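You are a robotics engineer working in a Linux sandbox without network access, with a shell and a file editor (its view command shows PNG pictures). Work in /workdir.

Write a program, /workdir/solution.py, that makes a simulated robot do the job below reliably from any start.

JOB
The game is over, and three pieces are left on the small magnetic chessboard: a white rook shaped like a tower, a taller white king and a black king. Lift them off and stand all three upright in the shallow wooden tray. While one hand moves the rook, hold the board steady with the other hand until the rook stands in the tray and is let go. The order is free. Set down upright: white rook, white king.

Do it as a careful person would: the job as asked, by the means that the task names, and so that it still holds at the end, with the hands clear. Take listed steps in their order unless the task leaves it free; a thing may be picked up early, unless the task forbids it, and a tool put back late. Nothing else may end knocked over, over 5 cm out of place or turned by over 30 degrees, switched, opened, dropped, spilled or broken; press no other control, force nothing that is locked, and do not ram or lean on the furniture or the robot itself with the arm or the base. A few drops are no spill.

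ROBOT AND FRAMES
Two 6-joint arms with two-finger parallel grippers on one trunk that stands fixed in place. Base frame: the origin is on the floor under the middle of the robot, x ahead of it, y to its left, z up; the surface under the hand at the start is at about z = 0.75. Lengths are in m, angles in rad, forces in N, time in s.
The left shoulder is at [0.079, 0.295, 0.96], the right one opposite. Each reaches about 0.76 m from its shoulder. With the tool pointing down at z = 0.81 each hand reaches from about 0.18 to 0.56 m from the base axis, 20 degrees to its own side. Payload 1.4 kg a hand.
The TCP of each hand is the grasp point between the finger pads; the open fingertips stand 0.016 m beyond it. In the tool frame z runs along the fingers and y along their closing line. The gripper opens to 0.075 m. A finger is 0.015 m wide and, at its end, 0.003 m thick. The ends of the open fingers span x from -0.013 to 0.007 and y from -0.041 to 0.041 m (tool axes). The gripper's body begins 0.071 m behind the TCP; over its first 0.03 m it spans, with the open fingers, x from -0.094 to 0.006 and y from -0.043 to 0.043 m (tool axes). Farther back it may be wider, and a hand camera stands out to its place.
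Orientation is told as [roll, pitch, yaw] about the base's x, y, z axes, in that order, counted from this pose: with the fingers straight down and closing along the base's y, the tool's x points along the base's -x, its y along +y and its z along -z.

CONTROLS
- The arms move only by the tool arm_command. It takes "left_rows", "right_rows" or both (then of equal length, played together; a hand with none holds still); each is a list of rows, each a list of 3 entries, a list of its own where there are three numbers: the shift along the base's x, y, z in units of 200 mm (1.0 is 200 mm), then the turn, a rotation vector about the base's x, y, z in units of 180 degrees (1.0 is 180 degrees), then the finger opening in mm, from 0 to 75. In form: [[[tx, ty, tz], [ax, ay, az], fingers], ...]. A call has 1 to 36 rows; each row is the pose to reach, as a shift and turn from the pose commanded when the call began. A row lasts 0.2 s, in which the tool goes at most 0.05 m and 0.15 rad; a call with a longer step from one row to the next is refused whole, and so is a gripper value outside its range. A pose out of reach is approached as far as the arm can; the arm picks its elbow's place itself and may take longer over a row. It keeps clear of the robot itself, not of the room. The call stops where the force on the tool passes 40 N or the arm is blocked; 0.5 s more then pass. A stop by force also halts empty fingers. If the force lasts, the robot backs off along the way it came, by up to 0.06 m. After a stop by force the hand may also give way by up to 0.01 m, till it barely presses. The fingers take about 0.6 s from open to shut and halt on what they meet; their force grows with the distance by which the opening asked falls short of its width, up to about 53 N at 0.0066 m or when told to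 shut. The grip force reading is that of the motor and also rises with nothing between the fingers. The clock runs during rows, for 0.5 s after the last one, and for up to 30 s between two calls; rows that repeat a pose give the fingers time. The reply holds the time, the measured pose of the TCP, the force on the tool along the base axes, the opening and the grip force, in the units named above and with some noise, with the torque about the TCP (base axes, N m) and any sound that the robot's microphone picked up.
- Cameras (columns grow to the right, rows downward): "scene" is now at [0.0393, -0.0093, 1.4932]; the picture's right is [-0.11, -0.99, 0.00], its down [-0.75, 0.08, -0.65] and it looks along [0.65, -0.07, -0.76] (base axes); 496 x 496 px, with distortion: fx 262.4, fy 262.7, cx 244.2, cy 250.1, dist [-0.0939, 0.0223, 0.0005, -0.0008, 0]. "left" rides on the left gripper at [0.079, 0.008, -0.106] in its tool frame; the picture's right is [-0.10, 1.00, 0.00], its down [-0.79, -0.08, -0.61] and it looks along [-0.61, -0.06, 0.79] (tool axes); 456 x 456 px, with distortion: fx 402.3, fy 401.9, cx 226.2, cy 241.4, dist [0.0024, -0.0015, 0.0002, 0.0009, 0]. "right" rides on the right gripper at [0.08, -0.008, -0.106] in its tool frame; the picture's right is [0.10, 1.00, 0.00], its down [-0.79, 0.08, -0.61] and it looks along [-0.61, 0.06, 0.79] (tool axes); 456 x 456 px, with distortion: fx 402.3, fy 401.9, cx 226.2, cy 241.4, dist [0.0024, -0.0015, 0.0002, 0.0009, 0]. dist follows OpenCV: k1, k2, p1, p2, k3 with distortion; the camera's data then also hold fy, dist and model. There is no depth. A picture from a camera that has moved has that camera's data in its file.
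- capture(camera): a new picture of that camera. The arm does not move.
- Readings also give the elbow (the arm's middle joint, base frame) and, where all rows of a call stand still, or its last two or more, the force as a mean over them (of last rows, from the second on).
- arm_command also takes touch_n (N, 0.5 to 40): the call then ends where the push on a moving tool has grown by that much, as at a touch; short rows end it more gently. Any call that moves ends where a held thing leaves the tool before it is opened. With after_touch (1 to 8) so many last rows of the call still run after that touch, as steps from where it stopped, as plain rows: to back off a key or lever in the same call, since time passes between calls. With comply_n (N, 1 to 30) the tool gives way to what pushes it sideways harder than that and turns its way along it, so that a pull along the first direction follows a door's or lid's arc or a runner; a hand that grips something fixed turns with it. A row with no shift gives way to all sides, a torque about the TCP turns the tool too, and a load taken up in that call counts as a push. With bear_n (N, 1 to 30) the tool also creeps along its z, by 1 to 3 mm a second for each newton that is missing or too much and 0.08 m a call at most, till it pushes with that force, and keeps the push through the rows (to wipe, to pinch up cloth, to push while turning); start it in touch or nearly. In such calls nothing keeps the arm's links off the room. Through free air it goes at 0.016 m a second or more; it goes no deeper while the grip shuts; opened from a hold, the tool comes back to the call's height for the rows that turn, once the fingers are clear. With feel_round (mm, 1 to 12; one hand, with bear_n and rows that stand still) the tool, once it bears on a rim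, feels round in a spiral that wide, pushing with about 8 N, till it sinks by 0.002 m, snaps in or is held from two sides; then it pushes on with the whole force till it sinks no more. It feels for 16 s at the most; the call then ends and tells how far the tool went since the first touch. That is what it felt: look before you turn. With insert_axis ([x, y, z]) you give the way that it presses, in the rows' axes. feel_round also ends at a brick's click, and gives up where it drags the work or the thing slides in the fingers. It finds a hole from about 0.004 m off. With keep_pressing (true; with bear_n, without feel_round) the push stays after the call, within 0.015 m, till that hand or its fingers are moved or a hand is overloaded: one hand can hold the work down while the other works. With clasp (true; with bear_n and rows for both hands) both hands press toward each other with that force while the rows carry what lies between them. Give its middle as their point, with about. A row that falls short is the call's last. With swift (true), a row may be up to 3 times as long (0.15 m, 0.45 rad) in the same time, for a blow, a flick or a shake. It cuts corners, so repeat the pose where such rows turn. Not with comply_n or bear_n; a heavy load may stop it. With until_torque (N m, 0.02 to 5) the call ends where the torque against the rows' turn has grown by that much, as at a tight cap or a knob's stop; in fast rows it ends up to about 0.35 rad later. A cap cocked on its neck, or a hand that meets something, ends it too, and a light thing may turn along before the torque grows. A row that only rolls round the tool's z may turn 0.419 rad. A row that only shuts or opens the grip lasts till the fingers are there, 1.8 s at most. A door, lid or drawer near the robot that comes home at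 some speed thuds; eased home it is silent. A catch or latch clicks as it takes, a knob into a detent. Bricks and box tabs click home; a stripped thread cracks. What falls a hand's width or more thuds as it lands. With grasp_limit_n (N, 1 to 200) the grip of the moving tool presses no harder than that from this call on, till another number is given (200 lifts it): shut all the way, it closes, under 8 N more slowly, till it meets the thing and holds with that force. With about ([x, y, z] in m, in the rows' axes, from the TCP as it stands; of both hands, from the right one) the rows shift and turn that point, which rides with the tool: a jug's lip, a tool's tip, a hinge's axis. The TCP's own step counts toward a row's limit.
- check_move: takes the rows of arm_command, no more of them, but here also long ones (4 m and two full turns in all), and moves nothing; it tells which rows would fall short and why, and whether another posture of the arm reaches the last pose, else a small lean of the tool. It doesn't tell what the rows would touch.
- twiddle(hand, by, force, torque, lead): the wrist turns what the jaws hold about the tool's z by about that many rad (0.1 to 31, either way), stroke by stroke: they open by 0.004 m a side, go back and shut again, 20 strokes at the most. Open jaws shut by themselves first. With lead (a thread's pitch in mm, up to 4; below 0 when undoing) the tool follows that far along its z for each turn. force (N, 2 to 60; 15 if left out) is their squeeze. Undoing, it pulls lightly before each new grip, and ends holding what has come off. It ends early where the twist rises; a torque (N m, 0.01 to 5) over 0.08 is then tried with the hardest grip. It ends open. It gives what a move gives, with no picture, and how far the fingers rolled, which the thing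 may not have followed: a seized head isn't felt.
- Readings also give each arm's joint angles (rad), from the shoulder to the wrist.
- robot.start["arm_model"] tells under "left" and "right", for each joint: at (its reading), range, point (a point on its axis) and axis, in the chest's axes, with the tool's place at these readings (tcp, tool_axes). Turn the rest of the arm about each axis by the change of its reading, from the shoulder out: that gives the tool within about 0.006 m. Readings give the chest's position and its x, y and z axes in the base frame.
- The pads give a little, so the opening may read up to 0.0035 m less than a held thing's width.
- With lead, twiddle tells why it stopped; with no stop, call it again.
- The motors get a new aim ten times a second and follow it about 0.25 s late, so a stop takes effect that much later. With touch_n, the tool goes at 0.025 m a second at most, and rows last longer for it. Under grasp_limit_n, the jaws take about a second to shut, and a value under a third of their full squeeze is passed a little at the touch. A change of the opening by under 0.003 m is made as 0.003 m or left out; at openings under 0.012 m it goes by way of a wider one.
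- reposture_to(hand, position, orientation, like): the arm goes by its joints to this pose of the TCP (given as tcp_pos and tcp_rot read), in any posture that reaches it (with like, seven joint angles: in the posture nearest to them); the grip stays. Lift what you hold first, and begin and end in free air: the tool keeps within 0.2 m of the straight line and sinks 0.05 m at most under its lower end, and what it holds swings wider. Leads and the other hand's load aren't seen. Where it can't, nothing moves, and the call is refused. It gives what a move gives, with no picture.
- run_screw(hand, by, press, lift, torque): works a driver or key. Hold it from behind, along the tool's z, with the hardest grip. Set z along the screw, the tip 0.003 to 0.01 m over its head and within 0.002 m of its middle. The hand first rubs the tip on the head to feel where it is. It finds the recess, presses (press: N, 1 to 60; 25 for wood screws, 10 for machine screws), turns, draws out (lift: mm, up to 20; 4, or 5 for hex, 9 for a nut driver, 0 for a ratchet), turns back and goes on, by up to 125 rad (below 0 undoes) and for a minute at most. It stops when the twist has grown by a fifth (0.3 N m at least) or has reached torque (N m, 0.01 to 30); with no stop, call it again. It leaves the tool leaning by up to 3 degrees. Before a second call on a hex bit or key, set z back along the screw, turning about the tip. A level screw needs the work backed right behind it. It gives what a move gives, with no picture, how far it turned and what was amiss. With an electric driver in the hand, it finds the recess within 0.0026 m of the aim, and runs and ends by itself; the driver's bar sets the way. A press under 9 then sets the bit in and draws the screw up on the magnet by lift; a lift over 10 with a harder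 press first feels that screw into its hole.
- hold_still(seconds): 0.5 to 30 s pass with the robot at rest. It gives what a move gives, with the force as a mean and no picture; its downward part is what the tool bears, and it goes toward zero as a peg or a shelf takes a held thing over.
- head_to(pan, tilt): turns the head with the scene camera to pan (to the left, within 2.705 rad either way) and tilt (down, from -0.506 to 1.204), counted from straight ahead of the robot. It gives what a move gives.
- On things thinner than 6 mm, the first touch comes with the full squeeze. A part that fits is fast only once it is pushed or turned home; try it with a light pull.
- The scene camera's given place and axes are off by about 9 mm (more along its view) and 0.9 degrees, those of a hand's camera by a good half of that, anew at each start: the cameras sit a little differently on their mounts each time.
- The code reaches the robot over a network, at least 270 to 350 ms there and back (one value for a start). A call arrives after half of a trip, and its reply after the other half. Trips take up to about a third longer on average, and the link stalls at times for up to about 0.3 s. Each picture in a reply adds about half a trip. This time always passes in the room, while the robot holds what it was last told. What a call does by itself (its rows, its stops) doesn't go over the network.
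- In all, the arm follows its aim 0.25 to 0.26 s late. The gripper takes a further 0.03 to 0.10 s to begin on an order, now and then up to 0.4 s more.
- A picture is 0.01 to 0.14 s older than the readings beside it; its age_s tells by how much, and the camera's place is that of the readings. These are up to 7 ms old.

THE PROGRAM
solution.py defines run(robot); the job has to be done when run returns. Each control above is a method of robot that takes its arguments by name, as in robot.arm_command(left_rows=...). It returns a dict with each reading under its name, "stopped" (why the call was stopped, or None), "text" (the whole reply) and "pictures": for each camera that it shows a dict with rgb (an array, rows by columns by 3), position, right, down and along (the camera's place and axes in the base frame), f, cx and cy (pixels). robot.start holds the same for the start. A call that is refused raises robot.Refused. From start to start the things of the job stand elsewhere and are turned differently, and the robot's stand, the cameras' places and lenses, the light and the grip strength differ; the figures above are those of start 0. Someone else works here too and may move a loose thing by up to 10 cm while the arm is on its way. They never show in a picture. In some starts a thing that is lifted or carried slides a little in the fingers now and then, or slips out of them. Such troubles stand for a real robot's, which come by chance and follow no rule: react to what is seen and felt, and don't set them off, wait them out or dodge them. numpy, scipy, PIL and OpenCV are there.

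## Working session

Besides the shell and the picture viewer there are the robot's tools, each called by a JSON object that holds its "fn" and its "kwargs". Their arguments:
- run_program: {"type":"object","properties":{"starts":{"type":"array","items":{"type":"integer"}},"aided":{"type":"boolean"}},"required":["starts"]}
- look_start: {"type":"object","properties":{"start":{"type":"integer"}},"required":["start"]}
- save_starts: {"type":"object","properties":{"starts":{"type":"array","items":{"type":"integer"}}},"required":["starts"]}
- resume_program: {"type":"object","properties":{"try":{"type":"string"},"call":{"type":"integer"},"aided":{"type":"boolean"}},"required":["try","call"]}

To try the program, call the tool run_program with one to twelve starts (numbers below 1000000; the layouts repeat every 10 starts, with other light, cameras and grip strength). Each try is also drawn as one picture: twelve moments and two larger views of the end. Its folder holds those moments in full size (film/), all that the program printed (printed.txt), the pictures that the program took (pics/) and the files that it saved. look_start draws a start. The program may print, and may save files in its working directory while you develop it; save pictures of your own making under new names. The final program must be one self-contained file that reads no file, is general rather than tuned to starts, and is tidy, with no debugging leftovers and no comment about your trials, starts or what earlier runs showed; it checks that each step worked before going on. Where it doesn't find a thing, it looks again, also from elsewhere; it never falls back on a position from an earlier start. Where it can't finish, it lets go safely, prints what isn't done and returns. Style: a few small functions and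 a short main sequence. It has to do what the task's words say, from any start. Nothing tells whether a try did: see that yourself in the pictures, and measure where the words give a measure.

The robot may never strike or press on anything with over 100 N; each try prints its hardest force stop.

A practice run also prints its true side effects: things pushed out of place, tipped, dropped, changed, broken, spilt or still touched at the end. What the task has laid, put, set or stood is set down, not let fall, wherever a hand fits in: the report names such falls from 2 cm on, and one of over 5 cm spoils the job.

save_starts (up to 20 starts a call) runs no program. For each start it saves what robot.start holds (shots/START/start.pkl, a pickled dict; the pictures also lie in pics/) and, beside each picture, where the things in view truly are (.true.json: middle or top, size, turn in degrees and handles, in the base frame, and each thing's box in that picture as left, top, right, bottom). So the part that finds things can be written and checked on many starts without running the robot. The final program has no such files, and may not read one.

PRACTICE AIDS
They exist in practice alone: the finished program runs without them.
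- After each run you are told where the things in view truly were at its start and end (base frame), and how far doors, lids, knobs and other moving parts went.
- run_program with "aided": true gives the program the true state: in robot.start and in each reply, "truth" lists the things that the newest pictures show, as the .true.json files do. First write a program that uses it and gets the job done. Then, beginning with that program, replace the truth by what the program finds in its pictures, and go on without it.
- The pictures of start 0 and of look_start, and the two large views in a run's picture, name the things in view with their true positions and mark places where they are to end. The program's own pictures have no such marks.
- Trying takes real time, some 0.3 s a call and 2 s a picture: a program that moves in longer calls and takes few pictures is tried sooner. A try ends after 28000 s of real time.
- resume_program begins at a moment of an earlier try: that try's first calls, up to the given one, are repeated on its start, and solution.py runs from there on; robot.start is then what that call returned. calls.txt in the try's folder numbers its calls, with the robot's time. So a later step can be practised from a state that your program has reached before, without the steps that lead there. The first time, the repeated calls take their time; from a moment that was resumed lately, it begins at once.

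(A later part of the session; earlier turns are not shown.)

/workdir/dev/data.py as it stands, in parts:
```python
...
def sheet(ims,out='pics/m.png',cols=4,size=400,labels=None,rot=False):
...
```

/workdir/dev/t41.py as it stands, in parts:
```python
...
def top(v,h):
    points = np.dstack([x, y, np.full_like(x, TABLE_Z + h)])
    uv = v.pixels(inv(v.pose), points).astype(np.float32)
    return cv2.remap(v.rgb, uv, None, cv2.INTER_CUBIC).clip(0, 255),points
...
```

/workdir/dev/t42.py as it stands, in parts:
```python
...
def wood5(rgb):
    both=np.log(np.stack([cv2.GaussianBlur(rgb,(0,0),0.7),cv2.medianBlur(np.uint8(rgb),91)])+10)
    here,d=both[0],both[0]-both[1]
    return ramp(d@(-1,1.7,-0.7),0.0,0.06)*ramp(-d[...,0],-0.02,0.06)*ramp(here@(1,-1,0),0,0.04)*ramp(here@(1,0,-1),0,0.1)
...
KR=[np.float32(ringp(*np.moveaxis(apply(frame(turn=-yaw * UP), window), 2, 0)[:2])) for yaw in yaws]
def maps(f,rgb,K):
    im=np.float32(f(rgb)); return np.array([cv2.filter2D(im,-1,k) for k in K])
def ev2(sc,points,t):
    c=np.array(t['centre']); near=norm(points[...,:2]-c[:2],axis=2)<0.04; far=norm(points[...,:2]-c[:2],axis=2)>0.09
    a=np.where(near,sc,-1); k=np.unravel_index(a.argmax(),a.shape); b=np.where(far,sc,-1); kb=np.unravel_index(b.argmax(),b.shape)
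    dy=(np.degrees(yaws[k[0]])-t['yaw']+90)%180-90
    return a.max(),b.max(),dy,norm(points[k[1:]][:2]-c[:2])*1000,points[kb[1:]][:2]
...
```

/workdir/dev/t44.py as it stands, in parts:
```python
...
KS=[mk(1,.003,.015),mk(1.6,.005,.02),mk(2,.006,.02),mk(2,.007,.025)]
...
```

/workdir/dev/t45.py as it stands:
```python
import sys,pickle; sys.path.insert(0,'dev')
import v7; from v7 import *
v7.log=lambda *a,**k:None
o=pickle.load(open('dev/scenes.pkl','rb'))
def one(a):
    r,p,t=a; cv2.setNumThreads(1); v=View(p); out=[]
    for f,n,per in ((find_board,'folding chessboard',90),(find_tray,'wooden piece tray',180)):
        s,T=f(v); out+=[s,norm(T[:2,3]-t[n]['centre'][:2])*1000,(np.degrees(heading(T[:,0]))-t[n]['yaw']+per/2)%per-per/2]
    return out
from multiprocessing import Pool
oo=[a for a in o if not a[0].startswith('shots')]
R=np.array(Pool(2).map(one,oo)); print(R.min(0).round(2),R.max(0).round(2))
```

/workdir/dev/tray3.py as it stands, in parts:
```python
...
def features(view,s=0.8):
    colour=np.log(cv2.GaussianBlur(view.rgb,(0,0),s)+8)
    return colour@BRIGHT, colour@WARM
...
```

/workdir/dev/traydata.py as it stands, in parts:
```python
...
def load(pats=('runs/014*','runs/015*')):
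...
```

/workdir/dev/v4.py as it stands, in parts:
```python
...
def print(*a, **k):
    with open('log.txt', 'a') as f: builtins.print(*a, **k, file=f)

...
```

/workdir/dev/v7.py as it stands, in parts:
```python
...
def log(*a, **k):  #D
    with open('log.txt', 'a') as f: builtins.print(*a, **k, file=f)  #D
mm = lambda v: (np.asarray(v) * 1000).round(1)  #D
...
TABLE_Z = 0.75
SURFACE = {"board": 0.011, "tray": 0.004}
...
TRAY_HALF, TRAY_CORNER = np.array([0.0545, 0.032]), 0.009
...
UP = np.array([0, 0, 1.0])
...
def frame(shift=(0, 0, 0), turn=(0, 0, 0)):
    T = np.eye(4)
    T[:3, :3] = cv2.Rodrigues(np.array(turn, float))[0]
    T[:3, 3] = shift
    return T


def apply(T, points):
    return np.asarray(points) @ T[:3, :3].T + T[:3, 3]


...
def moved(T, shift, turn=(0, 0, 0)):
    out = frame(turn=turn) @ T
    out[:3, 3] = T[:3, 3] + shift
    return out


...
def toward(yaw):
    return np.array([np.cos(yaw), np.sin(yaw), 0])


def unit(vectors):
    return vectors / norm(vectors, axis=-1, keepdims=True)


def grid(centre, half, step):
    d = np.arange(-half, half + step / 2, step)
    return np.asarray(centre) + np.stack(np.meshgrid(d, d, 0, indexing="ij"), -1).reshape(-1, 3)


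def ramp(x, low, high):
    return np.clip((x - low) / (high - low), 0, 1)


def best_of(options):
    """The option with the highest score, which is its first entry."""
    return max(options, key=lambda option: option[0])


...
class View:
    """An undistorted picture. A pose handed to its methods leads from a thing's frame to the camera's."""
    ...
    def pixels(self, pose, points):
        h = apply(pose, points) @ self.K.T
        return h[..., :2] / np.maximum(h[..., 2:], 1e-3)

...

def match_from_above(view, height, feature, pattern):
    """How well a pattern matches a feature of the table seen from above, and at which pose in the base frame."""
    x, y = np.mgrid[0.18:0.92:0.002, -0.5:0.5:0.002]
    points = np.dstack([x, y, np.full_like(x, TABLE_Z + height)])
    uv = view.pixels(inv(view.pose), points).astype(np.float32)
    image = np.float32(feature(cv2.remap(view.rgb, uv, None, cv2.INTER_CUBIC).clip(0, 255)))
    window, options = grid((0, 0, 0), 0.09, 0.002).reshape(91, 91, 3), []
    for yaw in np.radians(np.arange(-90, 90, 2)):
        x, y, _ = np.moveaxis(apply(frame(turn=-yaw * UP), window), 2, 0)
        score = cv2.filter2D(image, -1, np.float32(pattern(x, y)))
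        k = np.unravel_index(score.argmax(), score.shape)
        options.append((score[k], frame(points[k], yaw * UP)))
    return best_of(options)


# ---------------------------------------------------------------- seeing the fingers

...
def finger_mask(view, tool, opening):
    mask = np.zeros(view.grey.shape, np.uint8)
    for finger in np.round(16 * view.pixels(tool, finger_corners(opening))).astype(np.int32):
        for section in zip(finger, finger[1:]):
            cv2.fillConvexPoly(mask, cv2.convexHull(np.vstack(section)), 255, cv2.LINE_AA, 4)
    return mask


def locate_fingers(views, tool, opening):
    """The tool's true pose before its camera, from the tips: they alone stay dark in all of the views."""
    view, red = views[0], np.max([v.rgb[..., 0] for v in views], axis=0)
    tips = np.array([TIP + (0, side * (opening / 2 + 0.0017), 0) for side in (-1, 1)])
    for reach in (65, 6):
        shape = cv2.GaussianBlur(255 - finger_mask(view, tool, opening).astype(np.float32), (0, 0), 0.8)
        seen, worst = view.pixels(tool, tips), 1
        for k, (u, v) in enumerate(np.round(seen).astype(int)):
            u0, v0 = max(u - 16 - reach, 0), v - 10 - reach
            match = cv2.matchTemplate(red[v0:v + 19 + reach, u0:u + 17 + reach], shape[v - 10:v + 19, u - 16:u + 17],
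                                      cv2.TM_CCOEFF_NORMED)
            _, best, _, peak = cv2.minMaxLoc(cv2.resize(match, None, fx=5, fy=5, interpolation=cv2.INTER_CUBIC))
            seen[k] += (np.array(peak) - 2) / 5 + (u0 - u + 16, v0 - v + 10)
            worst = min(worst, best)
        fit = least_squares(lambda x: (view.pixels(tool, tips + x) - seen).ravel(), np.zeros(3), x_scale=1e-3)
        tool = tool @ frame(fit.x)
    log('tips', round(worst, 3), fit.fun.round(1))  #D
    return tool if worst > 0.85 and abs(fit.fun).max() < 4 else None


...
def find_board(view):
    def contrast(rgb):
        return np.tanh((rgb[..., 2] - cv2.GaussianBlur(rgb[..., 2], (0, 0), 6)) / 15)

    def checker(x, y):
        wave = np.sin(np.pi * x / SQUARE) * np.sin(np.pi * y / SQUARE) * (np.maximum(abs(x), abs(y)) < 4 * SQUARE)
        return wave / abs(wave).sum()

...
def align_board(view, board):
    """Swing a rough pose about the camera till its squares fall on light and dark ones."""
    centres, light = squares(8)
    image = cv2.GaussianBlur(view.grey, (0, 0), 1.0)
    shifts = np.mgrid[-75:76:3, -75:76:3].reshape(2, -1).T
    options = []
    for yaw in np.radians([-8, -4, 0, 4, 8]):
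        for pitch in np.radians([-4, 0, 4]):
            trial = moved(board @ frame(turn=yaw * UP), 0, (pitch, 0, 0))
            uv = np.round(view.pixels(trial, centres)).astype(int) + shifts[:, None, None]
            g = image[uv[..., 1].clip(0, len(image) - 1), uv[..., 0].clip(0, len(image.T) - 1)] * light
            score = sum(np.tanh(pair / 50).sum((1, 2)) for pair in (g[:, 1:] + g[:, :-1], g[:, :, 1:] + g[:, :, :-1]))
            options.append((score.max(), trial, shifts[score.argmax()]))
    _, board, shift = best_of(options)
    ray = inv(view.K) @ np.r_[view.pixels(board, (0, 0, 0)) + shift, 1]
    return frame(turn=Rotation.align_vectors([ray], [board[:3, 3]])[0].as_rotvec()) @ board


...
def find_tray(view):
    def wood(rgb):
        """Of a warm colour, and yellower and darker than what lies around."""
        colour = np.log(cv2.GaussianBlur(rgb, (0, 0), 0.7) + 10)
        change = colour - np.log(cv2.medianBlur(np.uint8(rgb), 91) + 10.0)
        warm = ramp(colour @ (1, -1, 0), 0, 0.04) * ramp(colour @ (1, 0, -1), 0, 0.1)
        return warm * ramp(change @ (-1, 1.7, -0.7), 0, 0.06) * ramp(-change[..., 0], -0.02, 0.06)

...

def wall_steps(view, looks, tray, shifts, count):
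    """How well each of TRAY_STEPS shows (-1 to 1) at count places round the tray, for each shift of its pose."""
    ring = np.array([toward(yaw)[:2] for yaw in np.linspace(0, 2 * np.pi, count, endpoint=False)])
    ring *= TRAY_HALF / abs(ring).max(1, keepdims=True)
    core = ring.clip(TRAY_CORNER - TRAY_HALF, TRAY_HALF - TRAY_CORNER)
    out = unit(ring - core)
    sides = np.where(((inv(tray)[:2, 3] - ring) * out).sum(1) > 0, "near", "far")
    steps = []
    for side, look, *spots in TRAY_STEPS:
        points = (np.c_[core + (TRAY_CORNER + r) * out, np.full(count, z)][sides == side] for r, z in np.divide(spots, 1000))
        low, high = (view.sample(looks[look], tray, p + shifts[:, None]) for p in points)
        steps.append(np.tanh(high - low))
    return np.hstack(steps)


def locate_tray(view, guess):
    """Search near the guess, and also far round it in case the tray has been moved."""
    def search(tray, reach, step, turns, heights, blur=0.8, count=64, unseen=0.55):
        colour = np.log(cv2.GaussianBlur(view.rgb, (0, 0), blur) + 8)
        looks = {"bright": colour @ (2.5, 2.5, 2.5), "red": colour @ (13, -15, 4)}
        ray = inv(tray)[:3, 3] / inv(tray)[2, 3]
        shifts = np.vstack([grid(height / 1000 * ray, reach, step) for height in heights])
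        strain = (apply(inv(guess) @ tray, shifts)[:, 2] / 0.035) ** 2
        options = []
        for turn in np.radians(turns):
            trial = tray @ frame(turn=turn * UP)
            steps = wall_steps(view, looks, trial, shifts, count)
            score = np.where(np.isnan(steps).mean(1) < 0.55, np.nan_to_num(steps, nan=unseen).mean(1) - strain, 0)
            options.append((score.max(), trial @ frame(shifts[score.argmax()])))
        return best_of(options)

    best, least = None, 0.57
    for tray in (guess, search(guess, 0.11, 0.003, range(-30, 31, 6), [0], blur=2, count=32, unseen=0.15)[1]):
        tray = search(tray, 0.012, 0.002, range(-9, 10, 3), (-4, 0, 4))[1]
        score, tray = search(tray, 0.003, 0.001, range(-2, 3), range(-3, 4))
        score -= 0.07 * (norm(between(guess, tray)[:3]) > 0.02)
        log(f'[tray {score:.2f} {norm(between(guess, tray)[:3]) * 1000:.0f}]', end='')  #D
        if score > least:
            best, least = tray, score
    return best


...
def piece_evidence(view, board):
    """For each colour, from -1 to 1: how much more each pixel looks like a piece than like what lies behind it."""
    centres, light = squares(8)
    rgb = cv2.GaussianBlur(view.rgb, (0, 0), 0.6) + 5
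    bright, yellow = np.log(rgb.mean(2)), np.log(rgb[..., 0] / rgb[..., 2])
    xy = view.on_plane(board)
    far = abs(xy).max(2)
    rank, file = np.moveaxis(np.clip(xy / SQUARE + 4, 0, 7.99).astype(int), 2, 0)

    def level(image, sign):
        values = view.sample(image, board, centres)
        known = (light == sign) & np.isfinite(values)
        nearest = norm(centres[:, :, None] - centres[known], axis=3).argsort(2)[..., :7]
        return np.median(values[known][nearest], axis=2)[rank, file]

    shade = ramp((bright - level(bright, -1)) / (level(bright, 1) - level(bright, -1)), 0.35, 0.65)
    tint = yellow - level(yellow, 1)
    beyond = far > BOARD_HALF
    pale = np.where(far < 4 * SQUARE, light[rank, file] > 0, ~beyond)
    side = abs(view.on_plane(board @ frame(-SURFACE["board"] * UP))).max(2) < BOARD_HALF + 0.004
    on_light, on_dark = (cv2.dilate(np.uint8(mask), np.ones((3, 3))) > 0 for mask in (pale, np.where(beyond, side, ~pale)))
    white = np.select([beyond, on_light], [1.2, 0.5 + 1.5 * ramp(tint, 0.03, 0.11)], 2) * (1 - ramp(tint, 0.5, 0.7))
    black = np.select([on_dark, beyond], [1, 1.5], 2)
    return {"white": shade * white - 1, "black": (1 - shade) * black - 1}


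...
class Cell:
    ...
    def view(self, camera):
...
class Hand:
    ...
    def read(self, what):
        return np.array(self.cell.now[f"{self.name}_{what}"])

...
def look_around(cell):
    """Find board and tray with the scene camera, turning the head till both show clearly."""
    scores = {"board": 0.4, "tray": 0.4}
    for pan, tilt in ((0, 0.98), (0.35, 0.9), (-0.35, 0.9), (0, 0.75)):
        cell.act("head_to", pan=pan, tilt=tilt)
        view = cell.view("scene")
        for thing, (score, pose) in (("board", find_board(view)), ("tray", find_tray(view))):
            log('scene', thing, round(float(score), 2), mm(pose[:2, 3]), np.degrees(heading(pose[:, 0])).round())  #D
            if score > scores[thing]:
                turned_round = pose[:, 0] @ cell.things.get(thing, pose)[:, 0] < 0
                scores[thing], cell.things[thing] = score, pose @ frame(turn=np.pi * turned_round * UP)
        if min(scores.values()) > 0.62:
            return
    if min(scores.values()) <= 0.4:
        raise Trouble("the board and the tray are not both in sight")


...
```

View /workdir/runs/020_start53/film.png

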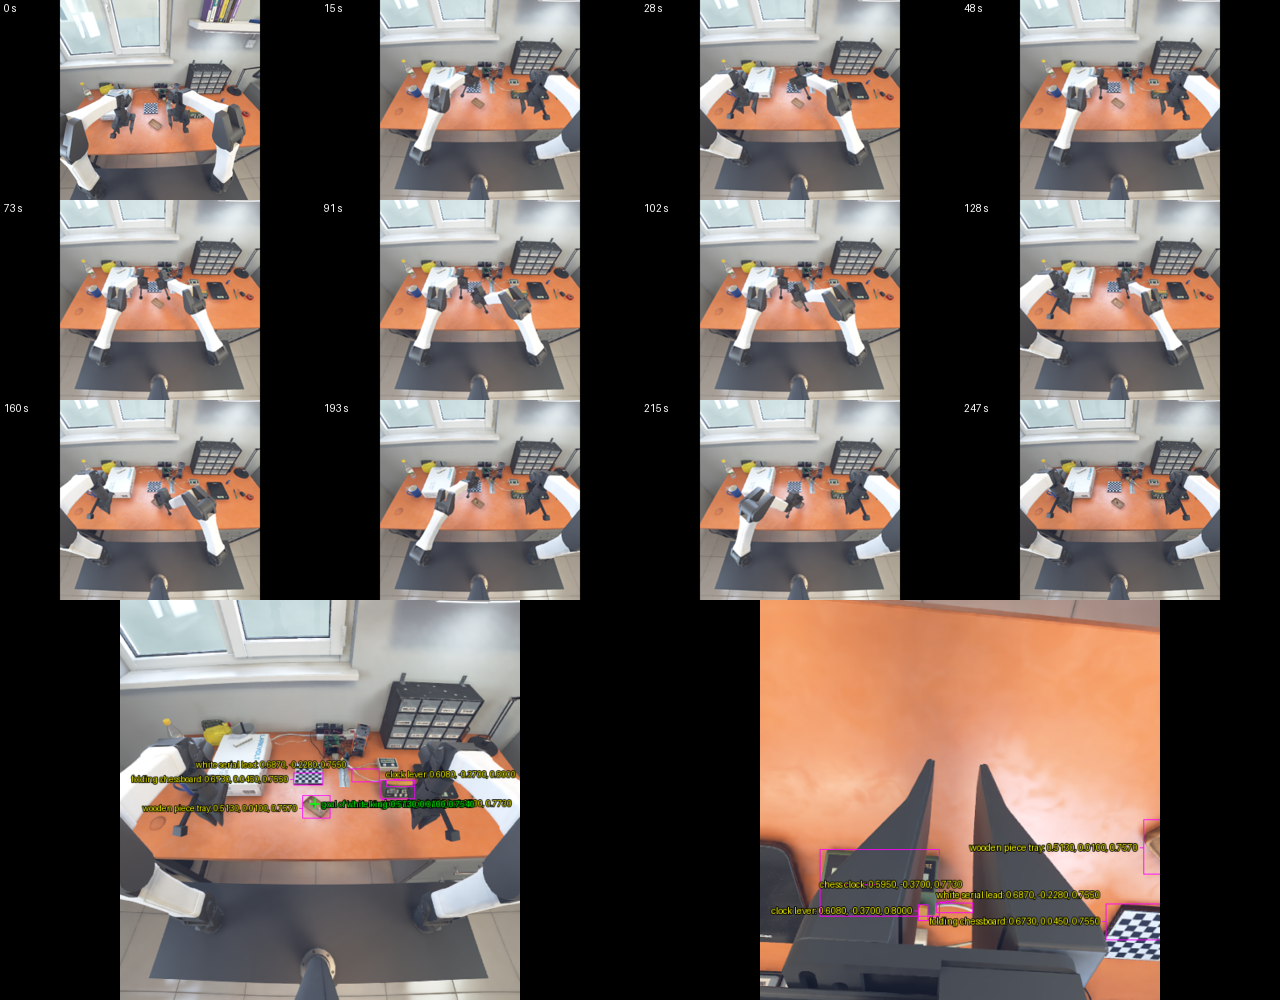

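```bash
cd /workdir && grep "^scene tray 0.[56]" runs/020_*/log.txt; cat > dev/t46.py <<'EOF'
import sys,glob; sys.path.insert(0,'dev')
from t42 import *
import re
ims=[];labs=[]
for f in sorted(glob.glob('runs/020_*')):
    if not re.search(r'scene tray 0\.[567]',open(f+'/log.txt').read()): continue
    d=[d for d in pickle.load(open(f+'/debug.pkl','rb')) if d['camera']=='scene'][0]
    v=View(d['picture']); rgb,points=top(v,0.004); ims+=[rgb,wood5(rgb)*255]; labs+=[f,f]
sheet(ims[:6],cols=2,size=500,labels=labs,rot=True)
EOF
python dev/t46.py
```

```text
runs/020_start52/log.txt:scene tray 0.6 [500.  16.] -34.0
runs/020_start52/log.txt:scene tray 0.58 [494.  10.] -20.0
runs/020_start52/log.txt:scene tray 0.56 [504.  14.] -36.0
runs/020_start60/log.txt:scene tray 0.6 [436.   6.] -72.0
```

View /workdir/pics/m.png

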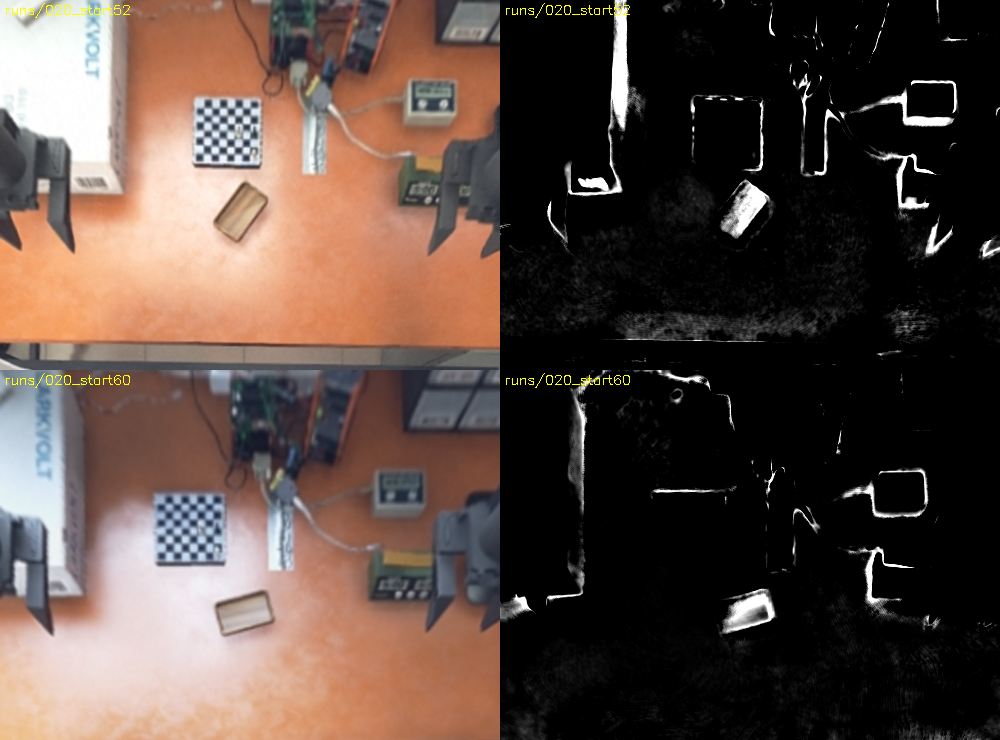

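{"fn": "save_starts", "kwargs": {"starts": [140,142,143,150,152,153,160,162,163,170,172,173,180,182,183,146,156,166,149,159]}}

```text
shots/140: start.pkl, pics/000_scene.true.json, pics/000_right.true.json, pics/000_left.true.json
shots/142: start.pkl, pics/000_scene.true.json, pics/000_right.true.json, pics/000_left.true.json
shots/143: start.pkl, pics/000_scene.true.json, pics/000_right.true.json, pics/000_left.true.json
shots/150: start.pkl, pics/000_scene.true.json, pics/000_right.true.json, pics/000_left.true.json
shots/152: start.pkl, pics/000_scene.true.json, pics/000_right.true.json, pics/000_left.true.json
shots/153: start.pkl, pics/000_scene.true.json, pics/000_right.true.json, pics/000_left.true.json
shots/160: start.pkl, pics/000_scene.true.json, pics/000_right.true.json, pics/000_left.true.json
shots/162: start.pkl, pics/000_scene.true.json, pics/000_right.true.json, pics/000_left.true.json
shots/163: start.pkl, pics/000_scene.true.json, pics/000_right.true.json, pics/000_left.true.json
shots/170: start.pkl, pics/000_scene.true.json, pics/000_right.true.json, pics/000_left.true.json
shots/172: start.pkl, pics/000_scene.true.json, pics/000_right.true.json, pics/000_left.true.json
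shots/173: start.pkl, pics/000_scene.true.json, pics/000_right.true.json, pics/000_left.true.json
shots/180: start.pkl, pics/000_scene.true.json, pics/000_right.true.json, pics/000_left.true.json
shots/182: start.pkl, pics/000_scene.true.json, pics/000_right.true.json, pics/000_left.true.json
shots/183: start.pkl, pics/000_scene.true.json, pics/000_right.true.json, pics/000_left.true.json
shots/146: start.pkl, pics/000_scene.true.json, pics/000_right.true.json, pics/000_left.true.json
shots/156: start.pkl, pics/000_scene.true.json, pics/000_right.true.json, pics/000_left.true.json
shots/166: start.pkl, pics/000_scene.true.json, pics/000_right.true.json, pics/000_left.true.json
shots/149: start.pkl, pics/000_scene.true.json, pics/000_right.true.json, pics/000_left.true.json
shots/159: start.pkl, pics/000_scene.true.json, pics/000_right.true.json, pics/000_left.true.json
```

```bash
cd /workdir && cat > dev/scenedata.py <<'EOF'
import pickle, glob, json, numpy as np, sys, os
sys.path.insert(0,'dev')
def collect():
    out=[]; L={}
    for s in sorted(glob.glob('shots/*')):
        st=pickle.load(open(s+'/start.pkl','rb'))
        t=json.load(open(s+'/pics/000_scene.true.json'))
        if isinstance(t,dict): t=t.get('things',t)
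        t={x['name']:x for x in t}
        if 'wooden piece tray' in t:
            out.append((s,st['pictures']['scene'],t))
            if 'folding chessboard' in t: L[int(s[6:])%10]=t
    for r in sorted(glob.glob('runs/0*')):
        if not os.path.exists(r+'/debug.pkl'): continue
        try: D=pickle.load(open(r+'/debug.pkl','rb'))
        except Exception as e: continue
        n=0
        for d in D:
            if isinstance(d,dict) and d.get('camera')=='scene' and n<3:
                out.append((r[5:],d['picture'],L[int(r.split('start')[1])%10])); n+=1
    return out
if __name__=='__main__':
    o=collect(); pickle.dump(o,open('dev/scenes.pkl','wb')); print(len(o))
EOF
python dev/scenedata.py; cat > dev/t47.py <<'EOF'
import sys; sys.path.insert(0,'dev')
from t44 import *
def ring2(rgb):
    g=np.log(cv2.GaussianBlur(rgb[...,0],(0,0),0.7)+10)
    return ramp(cv2.medianBlur(np.uint8(g*40),15)/40-g,0.02,0.12)
def ring3(rgb):
    g=np.log(rgb[...,0]+10)
    return np.tanh((cv2.GaussianBlur(g,(0,0),4)-cv2.GaussianBlur(g,(0,0),1))/0.05)
def ringp3(x,y):
    out = np.maximum(abs(x) - TRAY_HALF[0], abs(y) - TRAY_HALF[1])
    on,off=abs(out+0.001)<0.003,(out>0.004)&(out<0.012)
    return (on/on.sum()-off/off.sum())/2
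KR3=[np.float32(ringp3(*np.moveaxis(apply(frame(turn=-yaw * UP), window), 2, 0)[:2])) for yaw in yaws]
def one(a):
    r,p,t=a; cv2.setNumThreads(1)
    v=View(p); rgb,points=top(v,0.008)
    m=maps(wood5,rgb,KS[1]); r1,r2,r3=maps(ring,rgb,KR),maps(ring2,rgb,KR),maps(ring3,rgb,KR3)
    return [ev2(x,points,t['wooden piece tray']) for x in (m,r3,.6*m+.5*r1,.6*m+.5*r2,.5*m+.5*r3)]
if __name__=='__main__':
    from multiprocessing import Pool
    oo=o; R=[]
    for (r,p,t),res in zip(oo,Pool(2).map(one,oo)):
        R.append([a[:4] for a in res])
        if (min(a[0]-a[1] for a in res[-1:])<0.3 or max(abs(a[2]) for a in res[-1:])>6) or r in('020_start52','020_start60'): print(r.ljust(12),*['| %.2f %.2f %3.0f'%(a[0],a[1],a[2]) for a in res],res[-1][4].round(2))
    R=np.array(R); print(np.percentile(R[:,:,0],[0,5,20,50],axis=0).round(2),'\n',np.percentile(R[:,:,1],[50,95,100],axis=0).round(2))
    m=np.array([not a[0].startswith('shots') for a in oo]); print(R[m,:,0].min(0).round(2),R[m,:,1].max(0).round(2),abs(R[m,:,2]).max(0),(R[m,:,0]-R[m,:,1]).min(0).round(2))
EOF
time python dev/t47.py
```

```text
168
shots/1      | 0.60 0.27  -4 | 0.55 0.58  -4 | 0.58 0.25  -4 | 0.60 0.25  -1 | 0.56 0.27  -4 [0.56 0.25]
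shots/101    | 0.53 0.48   2 | 0.42 0.47  -7 | 0.44 0.37  -1 | 0.48 0.37  -1 | 0.46 0.38  -4 [0.24 0.39]
shots/104    | 0.39 0.07  34 | 0.36 0.57  -2 | 0.31 0.22  -2 | 0.34 0.28   4 | 0.31 0.29  -2 [ 0.92 -0.03]
shots/11     | 0.27 0.33 -25 | 0.47 0.56  68 | 0.18 0.22  89 | 0.19 0.22  14 | 0.21 0.30  89 [0.24 0.4 ]
shots/110    | 0.70 0.32   0 | 0.55 0.63   0 | 0.56 0.29   0 | 0.58 0.29   0 | 0.57 0.37   0 [ 0.5  -0.35]
shots/111    | 0.53 0.27 -25 | 0.39 0.54 -19 | 0.34 0.26  -1 | 0.37 0.25  -1 | 0.39 0.27  -4 [ 0.84 -0.29]
shots/114    | 0.42 0.16  40 | 0.47 0.60   1 | 0.34 0.23  -2 | 0.37 0.23  -2 | 0.42 0.29  -2 [ 0.92 -0.02]
shots/121    | 0.22 0.25   2 | 0.36 0.54 -88 | 0.23 0.23  17 | 0.22 0.23  17 | 0.21 0.24  89 [0.57 0.25]
shots/124    | 0.61 0.22  10 | 0.58 0.54  -5 | 0.52 0.23  -2 | 0.56 0.23  -2 | 0.57 0.31  -5 [ 0.44 -0.34]
shots/129    | 0.88 0.63   1 | 0.44 0.61   1 | 0.76 0.66   1 | 0.75 0.66   1 | 0.61 0.59   1 [ 0.18 -0.05]
shots/13     | 0.54 0.15   2 | 0.47 0.43   2 | 0.58 0.19   2 | 0.59 0.23   2 | 0.48 0.24   2 [0.24 0.16]
shots/131    | 0.02 0.14 -19 | 0.38 0.58  62 | 0.10 0.31 -22 | 0.10 0.34 -25 | 0.18 0.31  62 [ 0.92 -0.47]
shots/134    | 0.57 0.26  10 | 0.44 0.48   1 | 0.53 0.21   4 | 0.56 0.22   4 | 0.50 0.24   4 [ 0.91 -0.1 ]
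shots/139    | 0.55 0.23  49 | 0.35 0.45  52 | 0.35 0.22   1 | 0.38 0.20   1 | 0.36 0.23   4 [0.51 0.11]
shots/14     | 0.56 0.35  10 | 0.57 0.63   1 | 0.49 0.24   1 | 0.52 0.28   1 | 0.56 0.32   1 [ 0.44 -0.34]
shots/152    | 0.55 0.73  -3 | 0.75 0.75   0 | 0.67 0.56   0 | 0.70 0.55   0 | 0.65 0.38   0 [ 0.18 -0.12]
shots/34     | 0.68 0.11   4 | 0.49 0.60  -2 | 0.61 0.22  -2 | 0.66 0.24  -2 | 0.57 0.29  -2 [ 0.92 -0.03]
shots/4      | 0.28 0.22  -2 | 0.44 0.55  -2 | 0.24 0.22   1 | 0.28 0.23   1 | 0.35 0.27  -2 [ 0.91 -0.09]
shots/7      | 0.65 0.22   2 | 0.57 0.52   2 | 0.58 0.25   2 | 0.59 0.27   2 | 0.52 0.25   2 [ 0.91 -0.01]
012_start7   | 0.73 0.26   2 | 0.60 0.65  -1 | 0.62 0.27   2 | 0.68 0.25   2 | 0.61 0.32  -1 [ 0.91 -0.01]
020_start52  | 0.59 0.38   3 | 0.73 0.65   0 | 0.67 0.34   0 | 0.71 0.34   0 | 0.65 0.29   0 [0.56 0.31]
020_start52  | 0.58 0.30  15 | 0.71 0.60   0 | 0.65 0.30   0 | 0.69 0.29   0 | 0.62 0.29   0 [0.57 0.38]
020_start52  | 0.55 0.33   0 | 0.75 0.66   0 | 0.64 0.29   0 | 0.68 0.31   0 | 0.63 0.28   0 [0.2  0.05]
020_start60  | 0.60 0.29   3 | 0.81 0.61   0 | 0.75 0.27   0 | 0.78 0.28   0 | 0.68 0.27   0 [ 0.49 -0.29]
020_start60  | 0.72 0.20   0 | 0.80 0.61   0 | 0.83 0.25   0 | 0.86 0.26   0 | 0.73 0.29   0 [0.55 0.4 ]
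[[0.02 0.35 0.1  0.1  0.18]
 [0.54 0.45 0.46 0.49 0.47]
 [0.76 0.57 0.68 0.73 0.68]
 [0.88 0.65 0.78 0.82 0.75]] 
 [[0.26 0.57 0.26 0.27 0.29]
 [0.48 0.66 0.38 0.39 0.37]
 [0.73 0.76 0.66 0.66 0.59]]
[0.55 0.51 0.6  0.67 0.61] [0.55 0.76 0.55 0.58 0.48] [15.  2.  4.  4.  2.] [ 0.21 -0.09  0.23  0.26  0.29]
real	2m36.573s
user	4m37.811s
sys	0m27.511s
```

```bash
cd /workdir && python - <<'EOF'
s=open('dev/v7.py').read()
def rep(a,b):
    global s
    assert s.count(a)==1,(s.count(a),a)
    s=s.replace(a,b)
a=s.index("def match_from_above"); b=s.index("# ---------------------------------------------------------------- seeing the fingers")
s=s[:a]+'''def match_from_above(view, height, features, patterns):
    """How well patterns match features of the table seen from above, and at which pose in the base frame."""
    x, y = np.mgrid[0.18:0.92:0.002, -0.5:0.5:0.002]
    points = np.dstack([x, y, np.full_like(x, TABLE_Z + height)])
    uv = view.pixels(inv(view.pose), points).astype(np.float32)
    images = np.float32(features(cv2.remap(view.rgb, uv, None, cv2.INTER_CUBIC).clip(0, 255)))
    window, options = grid((0, 0, 0), 0.09, 0.002).reshape(91, 91, 3), []
    for yaw in np.radians(np.arange(-90, 90, 2)):
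        x, y, _ = np.moveaxis(apply(frame(turn=-yaw * UP), window), 2, 0)
        score = np.mean([cv2.filter2D(image, -1, pattern, borderType=cv2.BORDER_CONSTANT)
                         for image, pattern in zip(images, patterns(x, y))], axis=0)
        k = np.unravel_index(score.argmax(), score.shape)
        options.append((score[k], frame(points[k], yaw * UP)))
    return best_of(options)


'''+s[b:]
rep("return np.tanh((rgb[..., 2] - cv2.GaussianBlur(rgb[..., 2], (0, 0), 6)) / 15)","return [np.tanh((rgb[..., 2] - blur(rgb[..., 2], 6)) / 15)]")
rep("return wave / abs(wave).sum()","return [wave / abs(wave).sum()]")
a=s.index("    def wood(rgb):"); b=s.index("def wall_steps")
s=s[:a]+'''    def wood_and_lines(rgb):
        """Wood is of a warm colour, yellower and darker than what lies around; the wall shows as a dark line."""
        colour, red = np.log(blur(rgb, 0.7) + 10), np.log(rgb[..., 0] + 10)
        change = colour - np.log(cv2.medianBlur(np.uint8(rgb), 91) + 10.0)
        warm = ramp(colour @ (1, -1, 0), 0, 0.04) * ramp(colour @ (1, 0, -1), 0, 0.1)
        wood = warm * ramp(change @ (-1, 1.7, -0.7), 0, 0.06) * ramp(-change[..., 0], -0.02, 0.06)
        return wood, np.tanh((blur(red, 4) - blur(red, 1)) / 0.05) / 2

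    def floor_and_wall(x, y):
        out = np.maximum(abs(x) - TRAY_HALF[0], abs(y) - TRAY_HALF[1])
        bands = [(out > low) & (out < high) for low, high in ((-1, 0), (0.005, 0.02), (-0.004, 0.002), (0.004, 0.012))]
        floor, around, wall, beside = (band / band.sum() for band in bands)
        return floor - 1.6 * around, wall - beside

    return match_from_above(view, 0.008, wood_and_lines, floor_and_wall)


'''+s[b:]
rep('''def match_from_above(view, height, features''','''def blur(image, sigma):
    return cv2.GaussianBlur(image, (0, 0), sigma)


def match_from_above(view, height, features''')
rep("cv2.GaussianBlur(255 - finger_mask(view, tool, opening).astype(np.float32), (0, 0), 0.8)","blur(255 - finger_mask(view, tool, opening).astype(np.float32), 0.8)")
rep("cv2.GaussianBlur(view.grey, (0, 0), 1.0)","blur(view.grey, 1.0)")
rep("heights, blur=0.8, count","heights, sigma=0.8, count")
rep("cv2.GaussianBlur(view.rgb, (0, 0), blur)","blur(view.rgb, sigma)")
rep("[0], blur=2,","[0], sigma=2,")
s=s.replace("cv2.GaussianBlur(view.rgb, (0, 0), 0.6)","blur(view.rgb, 0.6)")
rep('scores = {"board": 0.4, "tray": 0.4}','scores = {"board": 0.38, "tray": 0.38}')
rep('min(scores.values()) > 0.62','min(scores.values()) > 0.57')
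rep('min(scores.values()) <= 0.4:','min(scores.values()) <= 0.38:')
# scene poses lie at the height of the matched plane
rep('''        for thing, (score, pose) in (("board", find_board(view)), ("tray", find_tray(view))):
''','''        for thing, (score, pose) in (("board", find_board(view)), ("tray", find_tray(view))):
''')
rep('''    return match_from_above(view, 0.008, wood_and_lines, floor_and_wall)
''','''    score, wall = match_from_above(view, SURFACE["tray"] + 0.004, wood_and_lines, floor_and_wall)
    return score, moved(wall, -0.004 * UP)
''')
open('dev/v7.py','w').write(s)
EOF
sed -i 's/^oo=.*/oo=o/; s/^R=np.array(Pool.*/R=np.array(Pool(2).map(one,oo)); m=np.array([not a[0].startswith("shots") for a in oo]); print(R[m].min(0).round(2),R[m].max(0).round(2)); [print(a[0],r.round(2)) for a,r in zip(oo,R) if r[4]>40 or r[1]>65]/' dev/t45.py; time python dev/t45.py; grep -n GaussianBlur dev/v7.py
```

```text
[ 0.59 14.56 -2.    0.61  1.   -2.  ] [ 0.96 58.31  2.    0.86 25.63  2.  ]
shots/11 [8.1000e-01 3.9290e+01 0.0000e+00 3.0000e-01 5.2506e+02 7.0000e+01]
shots/115 [ 0.41 85.09  0.    0.71 40.46  0.  ]
shots/121 [ 8.5000e-01  4.5650e+01  0.0000e+00  2.4000e-01  3.2129e+02 -2.6000e+01]
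shots/131 [  0.74  32.25   0.     0.23 198.12  22.  ]
143:    return cv2.GaussianBlur(image, (0, 0), sigma)
real	2m33.407s
user	5m2.694s
sys	0m0.973s
```

```bash
cd /workdir && cat > dev/inject.py <<'EOF'

# ---- injected disturbances (development only)
_pick, _place, _hold = pick, place, hold_board
_state = {}
def _rng(cell):
    if 'rng' not in _state:
        _state['rng'] = np.random.default_rng(int(abs(cell.robot.start['left_tcp_pos'][0]) * 1e4)); _state['kind'] = KINDS[int(_state['rng'].integers(len(KINDS)))]
    return _state['rng']
def _shift(cell, thing, kind, lo, hi, dist):
    r = _rng(cell)
    if _state['kind'] != kind or _state.get('done'): return
    _state['done'] = True
    d = dist * toward(np.radians(r.uniform(lo, hi))); a = r.uniform(-0.3, 0.3)
    log('INJECT', kind, mm(d), np.degrees(a).round()); print('INJECT', kind, mm(d), np.degrees(a).round())
    for holder in [cell] + cell.hands:
        holder.things[thing] = moved(holder.things[thing], d, a * UP)
def place(cell, hand, name):
    _shift(cell, 'tray', 'tray ' + name, 80, 200, 0.1)
    return _place(cell, hand, name)
def hold_board(cell, hand):
    _shift(cell, 'board', 'hold', 150, 240, 0.08)
    return _hold(cell, hand)
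def pick(cell, hand, name, grasp):
    _shift(cell, 'board', 'board ' + name, 120, 240, 0.07)
    if _state['kind'] == 'piece ' + name and not _state.get('done'):
        _state['done'] = True
        d = 0.031 * unit(np.array([-1., 0.3, 0])); log('INJECT piece', name); print('INJECT piece', name)
        cell.pieces[name] = cell.pieces[name] + d; grasp = moved(grasp, d)
    return _pick(cell, hand, name, grasp)
KINDS = ['tray white rook', 'tray white king', 'hold', 'board black king', 'board white king', 'piece white king', 'piece black king']
EOF
cat dev/v7.py dev/inject.py > solution.py; python - <<'EOF'
import pickle,numpy as np,glob
KINDS = ['tray white rook', 'tray white king', 'hold', 'board black king', 'board white king', 'piece white king', 'piece black king']
for s in range(100,140):
    st=pickle.load(open(f'/workdir/shots/{s}/start.pkl','rb'))
    r=np.random.default_rng(int(abs(st['left_tcp_pos'][0])*1e4)); print(s,KINDS[int(r.integers(7))],end='; ')
EOF
```

```text
100 tray white rook; 101 piece white king; 102 tray white rook; 103 tray white king; 104 piece black king; 105 tray white king; 106 board white king; 107 board white king; 108 tray white king; 109 hold; 110 piece black king; 111 piece black king; 112 tray white king; 113 tray white king; 114 piece black king; 115 piece white king; 116 piece white king; 117 tray white king; 118 tray white king; 119 tray white rook; 120 hold; 121 tray white king; 122 tray white king; 123 tray white king; 124 tray white king; 125 piece black king; 126 piece black king; 127 hold; 128 piece white king; 129 tray white king; 130 board black king; 131 piece white king; 132 tray white king; 133 hold; 134 tray white king; 135 piece black king; 136 board black king; 137 hold; 138 piece white king; 139 tray white king; 
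```

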